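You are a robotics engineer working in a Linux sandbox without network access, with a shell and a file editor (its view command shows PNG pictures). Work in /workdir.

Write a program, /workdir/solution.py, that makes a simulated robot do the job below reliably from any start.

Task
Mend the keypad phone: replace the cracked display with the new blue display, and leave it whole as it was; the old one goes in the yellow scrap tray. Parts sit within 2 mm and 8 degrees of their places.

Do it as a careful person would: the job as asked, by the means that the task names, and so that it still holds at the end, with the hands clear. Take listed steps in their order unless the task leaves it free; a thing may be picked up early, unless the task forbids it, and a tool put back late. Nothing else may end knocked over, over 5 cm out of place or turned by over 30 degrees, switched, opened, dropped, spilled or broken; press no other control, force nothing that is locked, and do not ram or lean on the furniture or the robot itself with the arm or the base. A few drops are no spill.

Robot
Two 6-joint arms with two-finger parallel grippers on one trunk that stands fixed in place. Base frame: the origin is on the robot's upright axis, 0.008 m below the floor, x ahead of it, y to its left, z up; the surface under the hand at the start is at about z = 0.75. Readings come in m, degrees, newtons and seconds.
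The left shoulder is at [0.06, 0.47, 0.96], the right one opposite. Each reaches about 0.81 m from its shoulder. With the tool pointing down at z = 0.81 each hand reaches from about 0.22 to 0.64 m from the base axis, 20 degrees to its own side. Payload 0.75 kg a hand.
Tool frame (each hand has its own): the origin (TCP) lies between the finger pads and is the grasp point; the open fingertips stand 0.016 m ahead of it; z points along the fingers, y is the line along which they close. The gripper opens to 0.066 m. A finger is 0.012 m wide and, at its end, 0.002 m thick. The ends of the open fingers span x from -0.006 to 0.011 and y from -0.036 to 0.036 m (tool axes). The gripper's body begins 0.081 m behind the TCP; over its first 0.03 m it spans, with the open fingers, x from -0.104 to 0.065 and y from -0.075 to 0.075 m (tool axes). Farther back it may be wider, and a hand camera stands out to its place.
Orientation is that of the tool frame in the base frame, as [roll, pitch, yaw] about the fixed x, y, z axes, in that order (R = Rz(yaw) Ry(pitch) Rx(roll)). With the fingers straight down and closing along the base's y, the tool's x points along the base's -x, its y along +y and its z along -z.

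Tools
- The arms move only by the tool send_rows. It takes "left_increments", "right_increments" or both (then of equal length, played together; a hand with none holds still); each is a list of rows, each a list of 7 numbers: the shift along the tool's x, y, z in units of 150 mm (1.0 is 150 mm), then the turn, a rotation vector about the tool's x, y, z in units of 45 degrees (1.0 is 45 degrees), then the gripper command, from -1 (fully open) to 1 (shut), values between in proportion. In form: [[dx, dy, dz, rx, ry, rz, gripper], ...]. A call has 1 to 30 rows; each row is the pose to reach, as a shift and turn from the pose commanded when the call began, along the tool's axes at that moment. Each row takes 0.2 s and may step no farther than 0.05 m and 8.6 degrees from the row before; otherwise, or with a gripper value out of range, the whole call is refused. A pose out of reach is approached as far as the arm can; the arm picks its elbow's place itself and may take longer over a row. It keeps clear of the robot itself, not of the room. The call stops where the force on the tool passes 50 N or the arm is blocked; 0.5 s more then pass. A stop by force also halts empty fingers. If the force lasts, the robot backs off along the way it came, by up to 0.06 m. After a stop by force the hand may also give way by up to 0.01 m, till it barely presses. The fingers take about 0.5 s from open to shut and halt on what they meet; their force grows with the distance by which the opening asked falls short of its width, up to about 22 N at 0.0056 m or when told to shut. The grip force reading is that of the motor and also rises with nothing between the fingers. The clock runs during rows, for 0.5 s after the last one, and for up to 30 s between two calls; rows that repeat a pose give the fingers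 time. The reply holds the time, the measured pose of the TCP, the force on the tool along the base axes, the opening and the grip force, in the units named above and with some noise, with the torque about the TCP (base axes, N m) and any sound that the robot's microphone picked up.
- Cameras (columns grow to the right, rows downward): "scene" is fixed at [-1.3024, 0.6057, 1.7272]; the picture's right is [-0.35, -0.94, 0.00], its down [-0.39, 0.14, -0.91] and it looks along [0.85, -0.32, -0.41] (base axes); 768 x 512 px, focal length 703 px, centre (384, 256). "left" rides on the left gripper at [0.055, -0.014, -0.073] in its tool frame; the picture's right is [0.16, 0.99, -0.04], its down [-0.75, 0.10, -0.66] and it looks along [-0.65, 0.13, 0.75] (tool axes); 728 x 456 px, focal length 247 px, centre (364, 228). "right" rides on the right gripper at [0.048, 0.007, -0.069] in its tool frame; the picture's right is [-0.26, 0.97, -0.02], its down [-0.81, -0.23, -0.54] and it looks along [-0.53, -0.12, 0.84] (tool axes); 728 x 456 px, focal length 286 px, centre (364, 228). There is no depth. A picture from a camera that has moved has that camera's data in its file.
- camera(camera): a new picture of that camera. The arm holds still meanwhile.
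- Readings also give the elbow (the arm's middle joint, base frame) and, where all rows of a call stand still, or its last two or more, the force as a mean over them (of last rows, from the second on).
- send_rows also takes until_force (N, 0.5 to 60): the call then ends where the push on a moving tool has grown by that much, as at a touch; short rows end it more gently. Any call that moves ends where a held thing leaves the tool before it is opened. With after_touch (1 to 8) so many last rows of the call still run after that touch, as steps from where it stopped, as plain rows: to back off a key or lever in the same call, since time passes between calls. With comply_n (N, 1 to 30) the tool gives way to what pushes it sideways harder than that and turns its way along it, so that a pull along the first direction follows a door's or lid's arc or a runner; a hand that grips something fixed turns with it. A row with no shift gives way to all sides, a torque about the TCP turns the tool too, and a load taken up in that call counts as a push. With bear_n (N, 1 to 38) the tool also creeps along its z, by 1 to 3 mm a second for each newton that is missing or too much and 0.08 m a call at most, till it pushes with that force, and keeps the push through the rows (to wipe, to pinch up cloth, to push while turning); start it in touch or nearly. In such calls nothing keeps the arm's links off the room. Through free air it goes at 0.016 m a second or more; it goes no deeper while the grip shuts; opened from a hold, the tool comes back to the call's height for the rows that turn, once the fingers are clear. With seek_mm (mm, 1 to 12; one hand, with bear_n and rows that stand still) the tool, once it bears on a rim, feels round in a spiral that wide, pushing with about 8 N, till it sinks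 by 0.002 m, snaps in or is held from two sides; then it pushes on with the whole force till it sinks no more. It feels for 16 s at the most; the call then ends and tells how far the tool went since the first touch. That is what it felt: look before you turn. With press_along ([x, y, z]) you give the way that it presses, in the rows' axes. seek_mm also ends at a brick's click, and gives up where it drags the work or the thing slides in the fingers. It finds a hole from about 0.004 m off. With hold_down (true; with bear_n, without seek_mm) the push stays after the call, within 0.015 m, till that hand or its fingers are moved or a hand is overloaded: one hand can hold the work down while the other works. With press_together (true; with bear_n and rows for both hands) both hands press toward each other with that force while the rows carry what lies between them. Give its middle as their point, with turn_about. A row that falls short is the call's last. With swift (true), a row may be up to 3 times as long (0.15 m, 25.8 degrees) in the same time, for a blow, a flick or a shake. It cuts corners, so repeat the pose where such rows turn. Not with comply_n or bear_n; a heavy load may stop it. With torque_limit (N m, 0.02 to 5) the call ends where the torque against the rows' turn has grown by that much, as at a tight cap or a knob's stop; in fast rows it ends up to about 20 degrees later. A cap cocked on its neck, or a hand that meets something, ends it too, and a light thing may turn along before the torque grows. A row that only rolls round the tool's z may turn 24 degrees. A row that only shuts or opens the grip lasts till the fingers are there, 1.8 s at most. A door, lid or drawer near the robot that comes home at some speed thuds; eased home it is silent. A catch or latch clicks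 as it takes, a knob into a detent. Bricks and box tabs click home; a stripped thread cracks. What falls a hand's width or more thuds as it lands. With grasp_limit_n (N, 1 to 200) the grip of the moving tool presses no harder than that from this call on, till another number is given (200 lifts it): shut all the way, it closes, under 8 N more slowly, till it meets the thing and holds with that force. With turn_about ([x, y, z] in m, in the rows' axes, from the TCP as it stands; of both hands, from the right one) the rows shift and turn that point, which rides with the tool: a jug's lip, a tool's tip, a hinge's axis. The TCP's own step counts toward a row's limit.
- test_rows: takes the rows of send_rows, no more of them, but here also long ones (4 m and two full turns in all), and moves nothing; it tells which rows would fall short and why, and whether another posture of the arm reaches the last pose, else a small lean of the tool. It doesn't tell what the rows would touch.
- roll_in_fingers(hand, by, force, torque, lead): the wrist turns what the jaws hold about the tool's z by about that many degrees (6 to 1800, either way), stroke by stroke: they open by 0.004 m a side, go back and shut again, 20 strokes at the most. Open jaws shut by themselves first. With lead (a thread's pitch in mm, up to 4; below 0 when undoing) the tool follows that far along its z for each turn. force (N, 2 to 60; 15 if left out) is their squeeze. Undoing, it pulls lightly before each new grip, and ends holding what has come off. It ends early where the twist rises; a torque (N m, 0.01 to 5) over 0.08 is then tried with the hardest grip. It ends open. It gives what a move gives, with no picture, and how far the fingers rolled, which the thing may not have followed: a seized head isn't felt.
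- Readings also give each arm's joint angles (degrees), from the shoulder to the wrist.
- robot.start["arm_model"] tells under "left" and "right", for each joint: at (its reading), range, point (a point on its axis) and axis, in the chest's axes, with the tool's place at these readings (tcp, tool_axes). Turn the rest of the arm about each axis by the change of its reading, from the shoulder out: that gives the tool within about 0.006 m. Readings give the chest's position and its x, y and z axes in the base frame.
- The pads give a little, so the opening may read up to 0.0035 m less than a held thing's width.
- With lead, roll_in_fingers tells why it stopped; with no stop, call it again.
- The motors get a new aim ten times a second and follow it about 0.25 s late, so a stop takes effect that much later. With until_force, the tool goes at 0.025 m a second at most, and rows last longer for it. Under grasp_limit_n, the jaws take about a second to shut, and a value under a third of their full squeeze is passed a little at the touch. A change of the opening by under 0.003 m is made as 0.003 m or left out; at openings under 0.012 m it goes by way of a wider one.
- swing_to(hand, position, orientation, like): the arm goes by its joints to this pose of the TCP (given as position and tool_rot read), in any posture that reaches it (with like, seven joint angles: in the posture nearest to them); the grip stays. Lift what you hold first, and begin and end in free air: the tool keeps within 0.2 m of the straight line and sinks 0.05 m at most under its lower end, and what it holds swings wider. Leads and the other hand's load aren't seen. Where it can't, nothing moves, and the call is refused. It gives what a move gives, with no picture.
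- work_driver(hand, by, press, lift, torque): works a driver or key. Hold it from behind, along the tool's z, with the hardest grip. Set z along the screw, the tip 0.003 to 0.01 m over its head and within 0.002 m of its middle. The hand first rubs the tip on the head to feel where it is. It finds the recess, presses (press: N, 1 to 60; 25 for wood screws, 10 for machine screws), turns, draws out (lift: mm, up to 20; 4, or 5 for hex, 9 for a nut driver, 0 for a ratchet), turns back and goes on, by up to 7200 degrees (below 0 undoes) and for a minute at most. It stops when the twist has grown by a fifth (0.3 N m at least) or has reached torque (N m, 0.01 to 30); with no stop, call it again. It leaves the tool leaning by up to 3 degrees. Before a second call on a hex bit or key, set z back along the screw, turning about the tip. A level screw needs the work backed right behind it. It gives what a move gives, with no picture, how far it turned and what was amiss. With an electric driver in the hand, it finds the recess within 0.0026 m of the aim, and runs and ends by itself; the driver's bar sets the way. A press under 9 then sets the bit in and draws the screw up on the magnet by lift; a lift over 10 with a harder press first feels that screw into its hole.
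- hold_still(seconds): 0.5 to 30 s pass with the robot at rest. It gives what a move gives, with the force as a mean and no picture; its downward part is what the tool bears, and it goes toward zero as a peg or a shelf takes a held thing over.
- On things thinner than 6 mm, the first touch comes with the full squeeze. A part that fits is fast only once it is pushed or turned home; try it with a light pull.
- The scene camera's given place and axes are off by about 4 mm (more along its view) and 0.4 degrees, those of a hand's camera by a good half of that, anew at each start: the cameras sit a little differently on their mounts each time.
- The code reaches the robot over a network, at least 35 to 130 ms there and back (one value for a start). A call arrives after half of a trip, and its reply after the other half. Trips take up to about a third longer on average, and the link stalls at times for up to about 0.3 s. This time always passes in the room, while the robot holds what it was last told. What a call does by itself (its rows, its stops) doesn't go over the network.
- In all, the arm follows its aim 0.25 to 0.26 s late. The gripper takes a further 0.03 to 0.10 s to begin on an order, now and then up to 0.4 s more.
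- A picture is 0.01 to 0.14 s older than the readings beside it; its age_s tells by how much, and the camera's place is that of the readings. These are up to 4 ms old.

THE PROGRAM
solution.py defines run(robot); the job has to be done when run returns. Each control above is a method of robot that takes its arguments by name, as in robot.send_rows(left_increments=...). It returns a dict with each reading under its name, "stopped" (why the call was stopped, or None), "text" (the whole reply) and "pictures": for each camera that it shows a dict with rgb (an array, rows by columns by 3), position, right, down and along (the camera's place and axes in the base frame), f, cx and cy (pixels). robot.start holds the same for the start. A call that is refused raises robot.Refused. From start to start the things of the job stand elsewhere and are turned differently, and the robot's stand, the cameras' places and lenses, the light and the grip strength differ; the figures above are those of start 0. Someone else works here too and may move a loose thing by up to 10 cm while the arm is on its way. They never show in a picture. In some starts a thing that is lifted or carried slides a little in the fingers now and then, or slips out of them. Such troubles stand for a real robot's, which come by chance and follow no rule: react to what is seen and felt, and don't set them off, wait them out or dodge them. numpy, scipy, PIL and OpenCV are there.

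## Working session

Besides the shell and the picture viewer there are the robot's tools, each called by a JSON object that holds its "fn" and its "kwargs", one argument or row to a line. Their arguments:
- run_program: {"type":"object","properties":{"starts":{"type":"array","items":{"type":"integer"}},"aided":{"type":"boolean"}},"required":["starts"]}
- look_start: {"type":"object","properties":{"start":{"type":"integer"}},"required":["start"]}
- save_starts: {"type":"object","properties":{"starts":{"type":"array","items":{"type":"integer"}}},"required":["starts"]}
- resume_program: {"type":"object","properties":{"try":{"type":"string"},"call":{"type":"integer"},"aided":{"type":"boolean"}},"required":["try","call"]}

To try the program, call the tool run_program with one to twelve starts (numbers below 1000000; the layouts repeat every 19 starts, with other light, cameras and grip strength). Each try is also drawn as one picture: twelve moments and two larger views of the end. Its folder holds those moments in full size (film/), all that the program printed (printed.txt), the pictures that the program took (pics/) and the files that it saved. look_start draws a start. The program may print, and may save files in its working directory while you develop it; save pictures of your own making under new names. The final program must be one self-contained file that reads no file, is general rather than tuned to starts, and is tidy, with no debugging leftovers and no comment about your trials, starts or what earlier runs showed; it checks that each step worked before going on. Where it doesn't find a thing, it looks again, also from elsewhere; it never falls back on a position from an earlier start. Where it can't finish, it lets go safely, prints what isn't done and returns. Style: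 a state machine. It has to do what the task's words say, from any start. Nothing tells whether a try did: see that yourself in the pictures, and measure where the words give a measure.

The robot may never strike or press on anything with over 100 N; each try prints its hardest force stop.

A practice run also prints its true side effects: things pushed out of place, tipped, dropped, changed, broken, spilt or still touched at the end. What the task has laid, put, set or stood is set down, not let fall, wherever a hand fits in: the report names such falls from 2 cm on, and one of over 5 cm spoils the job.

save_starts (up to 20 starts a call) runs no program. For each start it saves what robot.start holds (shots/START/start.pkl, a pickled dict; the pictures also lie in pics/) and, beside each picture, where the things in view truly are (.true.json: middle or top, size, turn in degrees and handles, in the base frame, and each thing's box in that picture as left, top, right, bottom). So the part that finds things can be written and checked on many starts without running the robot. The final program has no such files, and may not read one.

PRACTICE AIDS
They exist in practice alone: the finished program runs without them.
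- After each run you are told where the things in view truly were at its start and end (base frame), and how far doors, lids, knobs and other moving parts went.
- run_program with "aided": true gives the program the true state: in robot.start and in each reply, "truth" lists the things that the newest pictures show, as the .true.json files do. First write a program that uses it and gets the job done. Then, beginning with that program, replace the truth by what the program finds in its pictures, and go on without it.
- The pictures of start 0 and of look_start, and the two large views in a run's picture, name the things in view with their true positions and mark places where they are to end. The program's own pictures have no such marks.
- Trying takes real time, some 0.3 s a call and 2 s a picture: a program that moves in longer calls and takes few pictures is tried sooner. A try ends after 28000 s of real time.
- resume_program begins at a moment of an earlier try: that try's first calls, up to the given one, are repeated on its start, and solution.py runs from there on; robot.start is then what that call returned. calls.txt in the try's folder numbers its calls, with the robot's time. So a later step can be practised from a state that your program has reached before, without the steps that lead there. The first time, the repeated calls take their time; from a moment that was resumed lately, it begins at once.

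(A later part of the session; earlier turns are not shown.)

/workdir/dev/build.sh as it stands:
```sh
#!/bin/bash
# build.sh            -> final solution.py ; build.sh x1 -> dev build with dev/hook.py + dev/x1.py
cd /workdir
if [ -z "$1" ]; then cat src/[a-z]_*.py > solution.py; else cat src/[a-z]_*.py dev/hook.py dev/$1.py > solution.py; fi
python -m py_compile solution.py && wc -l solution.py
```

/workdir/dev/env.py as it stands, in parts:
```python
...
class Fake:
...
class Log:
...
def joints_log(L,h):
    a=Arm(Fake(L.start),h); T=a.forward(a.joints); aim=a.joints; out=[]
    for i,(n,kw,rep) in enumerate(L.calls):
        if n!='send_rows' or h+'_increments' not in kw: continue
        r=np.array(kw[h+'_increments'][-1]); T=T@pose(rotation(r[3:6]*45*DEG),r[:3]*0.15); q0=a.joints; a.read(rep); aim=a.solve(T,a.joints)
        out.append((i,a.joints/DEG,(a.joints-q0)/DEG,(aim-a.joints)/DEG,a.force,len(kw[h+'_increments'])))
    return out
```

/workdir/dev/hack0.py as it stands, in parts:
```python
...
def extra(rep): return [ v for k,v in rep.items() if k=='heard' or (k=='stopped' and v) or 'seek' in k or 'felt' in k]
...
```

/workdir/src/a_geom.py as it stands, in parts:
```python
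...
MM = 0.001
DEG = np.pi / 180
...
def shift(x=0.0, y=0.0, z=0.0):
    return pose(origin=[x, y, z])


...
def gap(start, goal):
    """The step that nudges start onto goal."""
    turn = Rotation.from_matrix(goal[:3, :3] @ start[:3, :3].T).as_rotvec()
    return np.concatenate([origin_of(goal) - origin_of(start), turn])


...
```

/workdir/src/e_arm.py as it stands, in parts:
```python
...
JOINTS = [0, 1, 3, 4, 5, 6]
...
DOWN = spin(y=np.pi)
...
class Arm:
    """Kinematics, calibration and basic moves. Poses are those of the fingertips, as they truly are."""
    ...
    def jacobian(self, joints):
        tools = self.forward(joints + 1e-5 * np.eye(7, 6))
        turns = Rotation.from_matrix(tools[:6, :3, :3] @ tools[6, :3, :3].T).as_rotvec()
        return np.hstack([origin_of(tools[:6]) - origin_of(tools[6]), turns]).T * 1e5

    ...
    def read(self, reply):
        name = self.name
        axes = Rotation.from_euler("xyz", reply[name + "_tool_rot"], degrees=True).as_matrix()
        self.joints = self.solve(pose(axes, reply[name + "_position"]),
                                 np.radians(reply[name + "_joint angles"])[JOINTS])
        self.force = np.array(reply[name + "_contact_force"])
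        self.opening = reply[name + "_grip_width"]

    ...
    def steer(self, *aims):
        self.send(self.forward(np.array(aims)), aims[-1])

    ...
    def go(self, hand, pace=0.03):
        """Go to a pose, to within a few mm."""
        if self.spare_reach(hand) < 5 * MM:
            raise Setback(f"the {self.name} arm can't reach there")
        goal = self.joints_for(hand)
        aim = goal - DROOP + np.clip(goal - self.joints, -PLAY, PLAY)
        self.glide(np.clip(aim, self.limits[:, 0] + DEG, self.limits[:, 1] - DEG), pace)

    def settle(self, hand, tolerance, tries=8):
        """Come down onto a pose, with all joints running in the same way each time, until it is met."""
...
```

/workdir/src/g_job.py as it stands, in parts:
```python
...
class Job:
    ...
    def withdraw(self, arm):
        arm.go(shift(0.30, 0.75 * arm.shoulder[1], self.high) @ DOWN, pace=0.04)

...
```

```bash
cd /workdir; cat > dev/t18.py <<'E'
from env import *
np.set_printoptions(formatter={'float':lambda x:f'{x:6.2f}'})
for run,h in [('013_start1','right'),('014_start2','right'),('014_start4','left')]:
    for o in joints_log(Log(run),h)[:10]: print(o[0],o[1].round(0),o[2].round(0),o[3],o[4],o[5])
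    print()
E
python dev/t18.py; head -c 2500 runs/008_start0/printed.txt
```

```text
1 [ 26.00 -16.00 121.00   0.00  74.00  25.00] [-27.00 -37.00  46.00   0.00 -11.00 -28.00] [ -0.05  -0.45   0.15  -0.31   0.03   0.19] [  2.30   1.40   0.50] 8
19 [ 58.00  47.00  47.00  -1.00  74.00  41.00] [ 32.00  62.00 -74.00  -2.00   0.00  16.00] [  0.06   0.00   0.33   0.20  -0.28  -0.25] [ -3.50  -5.10  -1.00] 15
21 [ 53.00  49.00  48.00   0.00  72.00  -4.00] [ -5.00   2.00   1.00   2.00  -2.00 -46.00] [ -0.18   0.02   1.06   0.28  -0.61  -0.41] [ -0.40   0.30   1.80] 7
23 [ 61.00  51.00  46.00  -9.00  63.00  86.00] [  8.00   2.00  -3.00  -9.00  -9.00  91.00] [  0.12  -0.08   0.59  -0.32  -0.87   0.52] [ -1.90  -5.00  -0.30] 13
25 [ 54.00  56.00  47.00   1.00  52.00  98.00] [ -7.00   5.00   2.00  10.00 -11.00  11.00] [  0.04  -0.06   1.08  -0.06  -0.75   0.30] [  0.30   0.50   0.50] 5
27 [ 48.00  56.00  47.00  17.00  58.00  24.00] [ -6.00   0.00   0.00  16.00   6.00 -74.00] [ -0.20  -1.39   1.35   0.43  -0.69  -0.73] [  3.40   3.30  -0.80] 10
29 [ 60.00  56.00  44.00 -14.00  62.00  49.00] [ 12.00   0.00  -3.00 -31.00   4.00  25.00] [ -0.13  -0.14   1.09  -0.46  -0.62   0.38] [ -0.80  -2.70   1.50] 5
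31 [ 59.00  58.00  44.00 -15.00  60.00  52.00] [ -1.00   2.00   0.00  -1.00  -2.00   3.00] [ -0.07  -0.31   1.69  -0.35  -1.24   0.72] [ -0.60  -0.30   0.30] 2
33 [ 51.00  55.00  49.00   2.00  57.00 -25.00] [ -7.00  -3.00   5.00  17.00  -2.00 -77.00] [ -0.17  -1.66   0.63   0.15  -0.39  -0.07] [  6.20   6.90  -1.90] 10
35 [ 24.00 -11.00 116.00   3.00  76.00  25.00] [-27.00 -66.00  67.00   1.00  18.00  50.00] [  0.04  -0.37   0.04  -0.59   0.51   0.42] [  2.20   0.20   0.60] 13

2 [ 58.00  38.00  79.00  -1.00  64.00  41.00] [ 32.00  22.00  -4.00  -0.00 -20.00  15.00] [ -0.18   0.05  -0.50   0.66  -0.17  -0.34] [ -2.30  -4.10   0.30] 12
4 [ 52.00  36.00  88.00   0.00  51.00  -6.00] [ -6.00  -2.00   9.00   1.00 -13.00 -46.00] [ -0.07  -1.17   0.33   0.73  -0.28  -0.79] [  3.30   4.30  -1.70] 7
6 [ 62.00  51.00  60.00  -6.00  69.00  86.00] [ 10.00  15.00 -28.00  -6.00  18.00  92.00] [  0.06   0.55  -0.93   0.70   0.33  -0.00] [ -2.70  -5.90   0.20] 13
8 [ 57.00  58.00  53.00  -6.00  71.00 100.00] [ -4.00   7.00  -7.00  -0.00   2.00  14.00] [ -0.02   0.08   0.12   0.65  -0.41  -0.03] [ -3.40  -5.90   1.10] 4
10 [ 51.00  46.00  79.00   8.00  50.00  25.00] [ -6.00 -12.00  26.00  15.00 -21.00 -75.00] [  0.00  -1.53   0.83   0.92  -0.47  -0.58] [  3.10   4.40  -2.80] 11
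12 [ 65.00  42.00  89.00 -30.00  40.00  65.00] [ 14.00  -4.00  10.00 -39.00 -10.00  40.00] [  0.13  -1.49   0.64   0.52  -0.69  -0.05] [  2.10   5.50  -2.30] 6
14 [ 62.00  63.00  45.00 -17.00  82.00  47.00] [ -4.00  21.00 -44.00  13.00  42.00 -18.00] [  0.15  -0.47   0.56   0.91  -0.34   0.04] [ -3.80  -7.30   1.70] 5
16 [ 55.00  51.00  68.00  -7.00  63.00 -22.00] [ -7.00 -12.00  23.00  10.00 -19.00 -69.00] [ -0.07  -1.52   0.16   0.99   0.32  -0.43] [  3.50   5.50  -2.60] 11
18 [ 55.00  57.00  57.00  -6.00  68.00  60.00] [ -0.00   7.00 -11.00   1.00   5.00  83.00] [  0.10  -0.16   0.30   0.58  -0.19   0.04] [  0.90   0.10   0.80] 13
19 [ 55.00  59.00  56.00  -6.00  66.00  61.00] [  1.00   1.00  -1.00   0.00  -2.00   1.00] [  0.15   0.01   0.32   0.68  -0.27   0.13] [ -1.10   0.00   1.40] 2

2 [ 49.00  42.00  51.00  -0.00  87.00  35.00] [ 29.00  32.00 -33.00  -0.00  -0.00  14.00] [ -0.07  -0.18   0.21   0.32  -0.42  -0.08] [ -2.00   1.50  -0.40] 11
4 [ 52.00  49.00  45.00  -6.00  85.00  78.00] [  3.00   8.00  -6.00  -5.00  -2.00  43.00] [  0.07   0.10  -0.38   0.64  -0.08  -0.03] [ -4.00   5.80  -0.90] 7
6 [ 45.00  30.00  79.00   0.00  66.00 -10.00] [ -7.00 -19.00  35.00   6.00 -19.00 -88.00] [ -0.28  -1.50   0.88   0.77  -0.55  -0.51] [  2.70  -4.80   0.20] 13
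8 [ 42.00  42.00  68.00   2.00  69.00 -33.00] [ -3.00  12.00 -12.00   2.00   3.00 -23.00] [ -0.17   0.82  -1.37   0.62   0.70  -0.49] [ -4.10   3.60  -1.00] 4
10 [ 50.00  55.00  45.00 -10.00  87.00  36.00] [  8.00  13.00 -23.00 -12.00  18.00  69.00] [  0.06   0.07  -0.19   0.35  -0.08   0.17] [ -5.10   5.60   0.10] 11
12 [ 50.00  30.00  92.00 -15.00  40.00  47.00] [  1.00 -25.00  48.00  -6.00 -46.00  11.00] [ -0.06  -1.19   0.31   0.56  -0.19  -0.23] [  3.00  -4.10  -1.60] 5
14 [ 37.00  39.00  75.00  17.00  61.00  16.00] [-13.00   9.00 -18.00  32.00  20.00 -31.00] [  0.17   0.20  -0.14   0.51  -0.12  -0.37] [ -3.50   3.50  -0.50] 6
16 [ 44.00  50.00  52.00   2.00  76.00  89.00] [  7.00  11.00 -22.00 -15.00  15.00  73.00] [  0.24  -0.21   0.31   0.25  -0.30   0.34] [ -5.00   4.40   0.40] 11
18 [ 42.00  49.00  57.00   2.00  73.00  45.00] [ -2.00  -1.00   4.00   0.00  -3.00 -43.00] [ -0.17  -1.92   0.96   0.51  -0.35  -0.45] [  6.30  -6.10  -0.30] 7
19 [ 42.00  49.00  58.00   3.00  70.00  46.00] [  0.00   0.00   1.00   1.00  -3.00   1.00] [  0.25  -0.01   0.58   0.58  -0.35   0.35] [  1.60  -0.60   0.90] 3

fast mean [-1.28 -1.8   1.26 -0.24  0.21 -0.14] std [1.14 1.04 0.9  0.15 0.2  0.13] 
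    q [-0.02 -0.34  0.39  0.01  0.26  0.11] [0.18 0.19 0.22 0.18 0.2  0.2 ]
slow mean [-1.62 -0.46  1.28 -0.15  0.2  -0.1 ] std [0.61 0.41 0.5  0.1  0.15 0.21] 
    q [ 0.08 -0.22  0.16  0.06  0.31  0.16] [0.07 0.13 0.26 0.16 0.19 0.21]
ease mean [-1.67 -0.08  1.32 -0.11  0.23 -0.13] std [0.69 0.6  0.39 0.1  0.18 0.14] 
    q [ 0.09 -0.18  0.07  0.12  0.34  0.18] [0.04 0.14 0.33 0.17 0.24 0.13]
dither mean [-0.01 -1.16 -5.6  -0.58  0.34  0.01] std [0.62 0.9  1.02 0.21 0.11 0.1 ] 
    q [-0.04  0.78 -0.35 -0.12  0.23  0.  ] [0.06 0.12 0.17 0.11 0.13 0.13]
dith2 mean [-0.23 -1.13 -5.09 -0.51  0.33 -0.03] std [0.69 1.2  2.43 0.18 0.14 0.09] 
    q [-0.03  0.67 -0.24 -0.08  0.17  0.03] [0.07 0.23 0.31 0.05 0.18 0.12]
dithsh mean [ 1.28  0.89  3.6   0.22 -0.3  -0.03] std [0.61 0.74 1.26 0.17 0.15 0.13] 
    q [-0.01 -0.25 -0.26 -0.1   0.14  0.06] [0.05 0.15 0.2  0.07 0.14 0.12]
```

```bash
cd /workdir; cat > dev/x3.py <<'E'
def main(robot):
    J=Job(robot); a=J.arms[1]; J.withdraw(J.arms[0])
    z=REC.T['red front cover']['centre'][2]+0.045
    T=shift(0.40,-0.04,z)@DOWN; a.go(shift(z=0.04)@T); a.settle(T,0.5*MM,3)
    def stat(n,E):
        E=np.array(E)/([MM]*3+[DEG]*3); C=E-E.mean(0); print(n,'mean',E.mean(0),'std',E.std(0),'ac',(C[1:]*C[:-1]).mean(0)/(C.var(0)+1e-9)); REC.extra[n]=E
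    for n,k in [('one',1),('four',4)]:
        E=[]
        for i in range(30): a.steer(*[a.aim]*k); E.append(gap(T,a.hand))
        stat(n,E)
    E=[]
    for i in range(12): a.read(robot.hold_still(seconds=0.5)); E.append(gap(T,a.hand))
    stat('still',E)
    for j,amp,n in [(0,0.6,6),(3,1.0,6),(4,1.0,6),(2,1.5,6),(1,1.5,6)]:
        q=a.aim.copy(); X=[]
        for s in np.r_[np.linspace(0,-2,2*n+1),np.linspace(-2,0,2*n+1)]:
            a.steer(q+np.eye(6)[j]*amp*s*DEG); X.append((a.aim-a.joints)[j]/DEG)
        print(j,np.array(X))
E
dev/build.sh x3
```

```text
713 solution.py
```

{"fn": "run_program", "kwargs": {
  "starts": [2],
  "aided": true
}}

```text
start 2: the program ran to its end; ended at 192 s after 208 calls; force stops 0; side effects: none; picture: runs/015_start2/film.png
truly, at the start (base frame, m): new blue display middle [0.382, -0.184, 0.69], turned 92.0 degrees; white keypad middle [0.357, -0.025, 0.697], turned -97.0 degrees; keypad phone body middle [0.385, -0.028, 0.689], turned -97.0 degrees; steel display clamp middle [0.409, -0.031, 0.696], turned -97.0 degrees; red front cover middle [0.385, -0.028, 0.698], turned -97.0 degrees; cracked display middle [0.406, -0.031, 0.695], turned -97.0 degrees; scrap top [0.423, 0.126, 0.679], turned -87.0 degrees; yellow scrap tray middle [0.423, 0.126, 0.686], turned -87.0 degrees; yellow screen adapter middle [0.413, 0.35, 0.691], turned -108.0 degrees; blue processor board middle [0.492, 0.325, 0.689], turned -108.0 degrees; brass thumb nut middle [0.338, 0.374, 0.689], turned -108.0 degrees; fixture parts board middle [0.423, 0.382, 0.681], turned -108.0 degrees; spare part board middle [0.386, -0.181, 0.681], turned -92.0 degrees; leaflet middle [0.632, -0.02, 0.795], turned -102.0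 degrees; red power adapter middle [0.433, 0.412, 0.691], turned -108.0 degrees; green radio board middle [0.511, 0.387, 0.689], turned -108.0 degrees
truly, at the end (base frame, m): new blue display middle [0.382, -0.184, 0.69], turned 92.0 degrees; white keypad middle [0.357, -0.025, 0.697], turned -97.0 degrees; keypad phone body middle [0.385, -0.028, 0.689], turned -97.0 degrees; steel display clamp middle [0.409, -0.031, 0.696], turned -97.0 degrees; red front cover middle [0.385, -0.028, 0.698], turned -97.0 degrees; cracked display middle [0.406, -0.031, 0.695], turned -97.0 degrees; scrap top [0.423, 0.126, 0.679], turned -87.0 degrees; spare part board middle [0.386, -0.181, 0.681], turned -92.0 degrees; yellow scrap tray middle [0.423, 0.126, 0.686], turned -87.0 degrees; leaflet middle [0.632, -0.02, 0.795], turned -102.0 degrees; brass thumb nut middle [0.338, 0.374, 0.689], turned -108.0 degrees; brass thumb nut middle [0.358, 0.436, 0.689], turned -108.0 degrees; yellow screen adapter middle [0.413, 0.35, 0.691], turned -108.0 degrees; red power adapter middle [0.433, 0.412, 0.691], turned -108.0 degrees; fixture parts board middle [0.423, 0.382, 0.681], turned -108.0 degrees; blue processor board middle [0.492, 0.325, 0.689], turned -108.0 degrees
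one mean [ 0.27  0.01 -0.39  0.    0.1  -0.2 ] std [0. 0. 0. 0. 0. 0.] ac [0.92 0.91 0.16 0.01 0.12 0.  ]
four mean [ 0.25 -0.09 -0.51 -0.04  0.1  -0.2 ] std [0.07 0.07 0.03 0.05 0.   0.  ] ac [0.77 0.85 0.77 0.92 0.81 0.59]
still mean [ 0.07 -0.22 -0.59 -0.1   0.1  -0.2 ] std [0. 0. 0. 0. 0. 0.] ac [0. 0. 0. 0. 0. 0.]
0 [-0.06 -0.08 -0.06 -0.   -0.06 -0.11 -0.16 -0.09 -0.02 -0.04 -0.04 -0.05 -0.15 -0.15 -0.05  0.06  0.2   0.23  0.12  0.16  0.11  0.21  0.29  0.33  0.28  0.33]
3 [ 0.4   0.51  0.5   0.4   0.15 -0.01  0.38  0.3   0.13  0.44  0.43  0.27  0.11  0.11  0.36  0.53  0.69  0.7   0.78  0.79  0.8   0.97  0.89  0.97  0.79  0.87]
4 [-0.25 -0.26 -0.53 -0.78 -0.43 -0.43 -0.7  -0.76 -1.02 -0.64 -0.83 -1.01 -0.47 -0.47 -0.09 -0.05 -0.67 -0.51 -0.25 -0.09 -0.59 -0.55 -0.27  0.08 -0.34 -0.17]
2 [ 0.48  0.29  0.39  0.4   0.18 -0.04 -0.16  0.26  0.07  0.05  0.45  0.22  0.14  0.18  0.34  0.01  0.19  0.31  0.35  0.47  0.07  0.06  0.53  0.6   0.81  0.89]
1 [-0.32 -0.58 -0.82 -1.03 -1.29 -1.53 -1.65 -1.71 -1.34 -1.7  -1.44 -1.73 -1.56 -1.56 -1.31 -1.06 -0.76 -0.47 -0.29 -0.02  0.2  -0.23 -0.01  0.14  0.01  0.2 ]
calls 209 pictures 0 real s 77
```

```bash
cd /workdir; cat > dev/t20.py <<'E'
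from env import *
np.set_printoptions(formatter={'float':lambda x:f'{x:5.2f}'})
L=Log('015_start2'); O=joints_log(L,'right'); a=Arm(Fake(L.start),'right')
def tau(o): r=L.calls[o[0]][2]; return a.jacobian(o[1]*DEG).T@np.r_[r['right_contact_force'],r['right_torque']]
print('noise',np.std([tau(o) for o in O[8:30]],0),np.std([o[4] for o in O[8:30]],0), np.std([L.calls[o[0]][2]['right_joint angles'] for o in O[8:30]],0))
S=O[-130:]
for k,j in [(2,4),(4,1)]:
    p0=None
    for o in S[26*k:26*k+26]:
        r=L.calls[o[0]][2]; p=np.r_[np.array(r['right_position'])/MM,np.array(r['right_joint angles'])[JOINTS]]; p0=p if p0 is None else p0
        print(j,' '.join(f'{x:5.1f}' for x in p-p0),'lead %5.2f'%o[3][j],tau(o))
E
python dev/t20.py
```

```text
noise [ 0.36  0.37  0.26  0.12  0.10  0.02] [ 0.61  0.56  0.60] [ 0.00  0.00  0.00  0.05  0.00  0.00  0.00]
4   0.0   0.0   0.0   0.0   0.0   0.0   0.0   0.0   0.0 lead -0.25 [-0.43 -0.10  0.18 -0.18  0.16 -0.01]
4  -0.4   0.2   0.0   0.0   0.0   0.0   0.2   0.0   0.1 lead -0.26 [ 0.39 -0.17  0.56  0.12  0.53  0.01]
4  -1.0   0.0  -0.3   0.0   0.0  -0.1   0.2   0.1   0.1 lead -0.53 [-0.15  0.64  1.68 -0.06  1.14 -0.03]
4  -1.3   1.0  -0.2   0.0   0.0  -0.1   0.5   0.0   0.1 lead -0.78 [-0.22 -0.50  0.55 -0.10  0.75 -0.02]
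4  -0.2   2.3  -0.3   0.0   0.0   0.0   0.5  -0.5   0.0 lead -0.43 [-0.33 -0.43 -0.34 -0.11 -0.04 -0.00]
4   0.0   2.6  -0.3   0.0   0.0  -0.1   0.5  -0.6   0.0 lead -0.43 [-0.41 -0.07  0.52 -0.08  0.46  0.01]
4  -0.4   2.1  -0.3   0.0   0.0  -0.1   0.5  -0.4   0.0 lead -0.70 [ 0.32  0.89  1.96  0.11  1.29 -0.03]
4   0.0   2.6  -0.3   0.0   0.0  -0.1   0.5  -0.6   0.0 lead -0.76 [-0.23 -0.23  0.48 -0.02  0.58  0.02]
4   1.1   3.9   0.6   0.0   0.1  -0.5   0.5  -0.5   0.0 lead -1.02 [ 0.38  0.59  1.61  0.18  1.11  0.02]
4   2.0   5.2   0.6   0.0   0.1  -0.5   0.5  -1.0   0.0 lead -0.64 [-0.03 -0.56 -0.57 -0.00 -0.22 -0.02]
4   2.0   5.3   0.6   0.0   0.1  -0.5   0.5  -1.0   0.0 lead -0.83 [-0.04  0.24  0.65 -0.07  0.50 -0.02]
4   2.1   5.3   0.6   0.0   0.1  -0.5   0.5  -1.0   0.0 lead -1.01 [-0.39 -0.40  0.44 -0.13  0.58 -0.04]
4   3.8   7.0   0.7   0.0   0.1  -0.5   0.5  -1.7   0.0 lead -0.47 [ 0.19 -0.65 -0.73  0.06 -0.31 -0.00]
4   3.8   7.0   0.7   0.0   0.1  -0.5   0.5  -1.7   0.0 lead -0.47 [-0.44 -0.37 -0.57 -0.15 -0.30 -0.03]
4   2.8   6.0  -0.7   0.0   0.1  -0.1   0.5  -1.9   0.0 lead -0.09 [-0.03 -1.00 -1.26  0.01 -0.64  0.02]
4   2.6   5.7  -1.1   0.0   0.1  -0.1   0.5  -1.9   0.0 lead -0.05 [ 0.25 -0.79 -1.11  0.08 -0.60 -0.01]
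4   0.9   3.7  -1.3   0.0   0.1  -0.1   0.5  -1.1   0.0 lead -0.67 [ 0.13  0.72  1.26  0.04  0.74  0.00]
4   0.9   3.7  -1.3   0.0   0.1   0.0   0.5  -1.1   0.0 lead -0.51 [-0.38 -0.35 -0.41 -0.14 -0.18 -0.04]
4   1.2   3.6  -1.3   0.0   0.1  -0.1   0.4  -1.1   0.0 lead -0.25 [-0.12  0.07  0.26 -0.01  0.17 -0.01]
4   1.2   3.6  -1.3   0.0   0.1   0.0   0.4  -1.2   0.0 lead -0.09 [-0.29 -0.48 -0.74 -0.04 -0.40 -0.01]
4  -0.1   1.8  -1.0   0.0   0.1  -0.1   0.4  -0.4   0.0 lead -0.59 [ 0.05  0.52  1.72  0.02  1.23 -0.01]
4  -0.2   1.7  -0.9   0.0   0.1  -0.1   0.4  -0.3   0.0 lead -0.55 [-0.77 -0.02  0.26 -0.29  0.25 -0.02]
4  -0.1   1.8  -0.9   0.0   0.1  -0.1   0.4  -0.4   0.0 lead -0.27 [-0.25 -0.52 -0.39 -0.14 -0.07  0.01]
4   0.1   2.1  -1.0   0.0   0.1  -0.1   0.4  -0.6   0.1 lead  0.08 [ 0.25 -0.14 -0.65  0.03 -0.45 -0.02]
4  -1.4   0.3  -1.3   0.0   0.1   0.0   0.4  -0.1   0.0 lead -0.34 [ 0.02 -0.00  0.58 -0.06  0.47 -0.02]
4  -1.4   0.3  -1.3   0.0   0.1   0.0   0.4  -0.1   0.0 lead -0.17 [ 0.34  0.16  0.62  0.06  0.41 -0.03]
1   0.0   0.0   0.0   0.0   0.0   0.0   0.0   0.0   0.0 lead -0.32 [-0.35 -0.15  0.26 -0.18  0.29 -0.03]
1  -0.3  -0.3   0.0   0.0   0.0   0.0   0.0   0.1   0.0 lead -0.58 [ 0.16 -0.35 -0.33  0.05 -0.18  0.00]
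1  -0.7   0.0  -0.9   0.0   0.0   0.2   0.0  -0.2   0.0 lead -0.82 [-0.40 -0.64 -0.99 -0.14 -0.57 -0.01]
1  -0.9  -0.2  -1.1   0.0   0.0   0.3   0.0  -0.2   0.0 lead -1.03 [-0.03 -0.29 -1.00 -0.08 -0.70 -0.01]
1  -1.3  -1.0  -2.0   0.0   0.0   0.4   0.0  -0.3   0.0 lead -1.29 [ 0.09  0.32 -0.28  0.05 -0.44  0.01]
1  -1.5  -0.7  -1.8   0.0  -0.1   0.5   0.1  -0.4   0.0 lead -1.53 [-0.33 -0.55 -1.77 -0.14 -1.27 -0.03]
1  -1.7  -0.2  -1.1   0.0  -0.1   0.5   0.1  -0.3  -0.1 lead -1.65 [ 0.17  0.23 -1.03  0.06 -1.06  0.01]
1  -1.5  -0.4   1.7   0.0  -0.4   0.5   0.1   0.0  -0.1 lead -1.71 [-0.08  0.19 -1.06 -0.07 -1.05 -0.02]
1  -0.5   0.7   4.9   0.0  -1.0   0.8   0.1  -0.6  -0.1 lead -1.34 [ 0.09 -0.39 -1.73  0.05 -1.31  0.01]
1  -0.9   0.5   5.1   0.0  -0.9   0.8   0.1  -0.3  -0.1 lead -1.70 [-0.11  0.33 -0.32 -0.00 -0.49  0.00]
1   0.3   2.1   9.5   0.0  -1.4   0.8   0.1  -0.4  -0.1 lead -1.44 [ 0.18  0.47 -0.90  0.10 -0.98 -0.01]
1  -0.1   1.6   9.4   0.0  -1.4   0.8   0.1  -0.2  -0.1 lead -1.73 [ 0.05  0.29 -0.49  0.05 -0.59 -0.01]
1   0.5   2.3  12.8   0.0  -1.8   0.8   0.1  -0.2  -0.1 lead -1.56 [-0.02  0.65 -0.19  0.00 -0.46  0.01]
1   0.5   2.3  12.8   0.0  -1.8   0.8   0.1  -0.2  -0.1 lead -1.56 [-0.10  0.76 -0.23 -0.03 -0.52  0.02]
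1   1.2   3.2  13.1   0.0  -1.8   0.8   0.1  -0.5  -0.1 lead -1.31 [-0.05 -0.45 -1.51  0.08 -1.09  0.06]
1   0.9   2.8  13.1   0.0  -1.8   0.8   0.1  -0.4  -0.1 lead -1.06 [-0.31  0.93  0.95 -0.13  0.40  0.01]
1   1.3   3.2  13.2   0.0  -1.8   0.8   0.1  -0.5  -0.1 lead -0.76 [ 0.25  0.04 -0.75  0.03 -0.64 -0.03]
1   1.0   2.9  13.2   0.0  -1.8   0.8   0.1  -0.4  -0.1 lead -0.47 [ 0.02 -0.11 -0.46  0.07 -0.34  0.03]
1   1.5   3.5  13.2   0.0  -1.8   0.8   0.1  -0.6  -0.1 lead -0.29 [-0.33 -0.21 -0.60 -0.05 -0.39  0.03]
1   0.4   3.1  13.2   0.0  -1.8   0.8   0.3  -0.3  -0.1 lead -0.02 [ 0.18  1.21  1.82 -0.01  1.03 -0.00]
1   0.6   2.8  13.3   0.0  -1.8   0.8   0.2  -0.3  -0.1 lead  0.20 [ 0.10 -0.08  0.90  0.12  0.83  0.03]
1   0.1   2.0   8.9   0.0  -1.1   0.3   0.2   0.1  -0.1 lead -0.23 [-0.11  0.33  1.47 -0.09  1.11 -0.04]
1   0.4   2.4   9.1   0.0  -1.1   0.2   0.2   0.1  -0.1 lead -0.01 [ 0.01  0.18  0.64 -0.05  0.52 -0.03]
1   1.1   3.0   8.0   0.0  -1.0   0.3   0.2  -0.4  -0.1 lead  0.14 [ 0.14 -0.47 -0.10  0.03  0.09 -0.02]
1   0.1   1.9   4.3   0.0  -0.6   0.3   0.2  -0.4  -0.1 lead  0.01 [ 0.24  0.00  0.71  0.10  0.60  0.03]
1  -0.2   1.3   3.0   0.0  -0.5   0.4   0.2  -0.4  -0.1 lead  0.20 [ 0.18 -1.05 -0.76  0.03 -0.22 -0.01]
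```

```bash
cd /workdir && ls -la . src dev && cat dev/build.sh
```

```text
.:
total 84
drwxr-xr-x 10 agent agent  4096 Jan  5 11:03 .
drwxr-xr-x 22 root  root   4096 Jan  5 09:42 ..
drwxr-xr-x  2 agent agent  4096 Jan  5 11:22 __pycache__
drwxr-xr-x  2 agent agent  4096 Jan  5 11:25 dev
drwxr-xr-x  2 agent agent  4096 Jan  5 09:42 pics
drwxr-xr-x 22 agent agent  4096 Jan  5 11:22 runs
drwxr-xr-x 21 agent agent  4096 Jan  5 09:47 shots
-rw-r--r--  1 agent agent 33802 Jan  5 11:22 solution.py
drwxr-xr-x  2 agent agent  4096 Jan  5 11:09 src
drwxr-xr-x  3 agent agent  4096 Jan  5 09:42 start0
drwxr-xr-x  2 agent agent  4096 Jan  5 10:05 tmp

dev:
total 148
drwxr-xr-x  2 agent agent 4096 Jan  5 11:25 .
drwxr-xr-x 10 agent agent 4096 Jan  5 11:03 ..
-rw-r--r--  1 agent agent 2011 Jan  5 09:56 base0.py
-rwxr-xr-x  1 agent agent  296 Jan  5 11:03 build.sh
-rw-r--r--  1 agent agent  819 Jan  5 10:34 cal0.py
-rw-r--r--  1 agent agent  637 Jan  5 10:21 crop.py
-rw-r--r--  1 agent agent 1771 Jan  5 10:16 ctl0.py
-rw-r--r--  1 agent agent 3484 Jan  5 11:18 env.py
-rw-r--r--  1 agent agent 3418 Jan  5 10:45 hack0.py
-rw-r--r--  1 agent agent 1974 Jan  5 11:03 hook.py
-rw-r--r--  1 agent agent  976 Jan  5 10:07 kin0.py
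-rw-r--r--  1 agent agent 1517 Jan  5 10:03 lib.py
-rw-r--r--  1 agent agent  542 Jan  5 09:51 mont.py
-rw-r--r--  1 agent agent 2754 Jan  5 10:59 refine.py
-rw-r--r--  1 agent agent  944 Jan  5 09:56 t1.py
-rw-r--r--  1 agent agent 1118 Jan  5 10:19 t10.py
-rw-r--r--  1 agent agent  286 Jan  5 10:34 t11.py
-rw-r--r--  1 agent agent 1844 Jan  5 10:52 t12.py
-rw-r--r--  1 agent agent  394 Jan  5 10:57 t13.py
-rw-r--r--  1 agent agent  810 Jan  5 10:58 t14.py
-rw-r--r--  1 agent agent  645 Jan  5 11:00 t15.py
-rw-r--r--  1 agent agent 2561 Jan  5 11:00 t16.py
-rw-r--r--  1 agent agent  326 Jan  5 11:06 t17.py
-rw-r--r--  1 agent agent  273 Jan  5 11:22 t18.py
-rw-r--r--  1 agent agent 1390 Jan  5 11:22 t19.py
-rw-r--r--  1 agent agent  456 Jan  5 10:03 t2.py
-rw-r--r--  1 agent agent  721 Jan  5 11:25 t20.py
-rw-r--r--  1 agent agent 3654 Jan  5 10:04 t3.py
-rw-r--r--  1 agent agent 2536 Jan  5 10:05 t4.py
-rw-r--r--  1 agent agent 2048 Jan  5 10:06 t5.py
-rw-r--r--  1 agent agent 1902 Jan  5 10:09 t6.py
-rw-r--r--  1 agent agent  651 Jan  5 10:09 t7.py
-rw-r--r--  1 agent agent  937 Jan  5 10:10 t8.py
-rw-r--r--  1 agent agent 3638 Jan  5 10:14 t9.py
-rw-r--r--  1 agent agent 2244 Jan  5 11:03 x1.py
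-rw-r--r--  1 agent agent 1378 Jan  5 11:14 x2.py
-rw-r--r--  1 agent agent  914 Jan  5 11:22 x3.py

src:
total 48
drwxr-xr-x  2 agent agent  4096 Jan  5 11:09 .
drwxr-xr-x 10 agent agent  4096 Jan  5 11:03 ..
-rw-r--r--  1 agent agent  2620 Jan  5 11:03 a_geom.py
-rw-r--r--  1 agent agent  3134 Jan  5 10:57 b_shapes.py
-rw-r--r--  1 agent agent  2707 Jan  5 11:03 c_things.py
-rw-r--r--  1 agent agent  8294 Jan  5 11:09 d_view.py
-rw-r--r--  1 agent agent 10901 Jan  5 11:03 e_arm.py
-rw-r--r--  1 agent agent  3258 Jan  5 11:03 g_job.py
#!/bin/bash
# build.sh            -> final solution.py ; build.sh x1 -> dev build with dev/hook.py + dev/x1.py
cd /workdir
if [ -z "$1" ]; then cat src/[a-z]_*.py > solution.py; else cat src/[a-z]_*.py dev/hook.py dev/$1.py > solution.py; fi
python -m py_compile solution.py && wc -l solution.py
```

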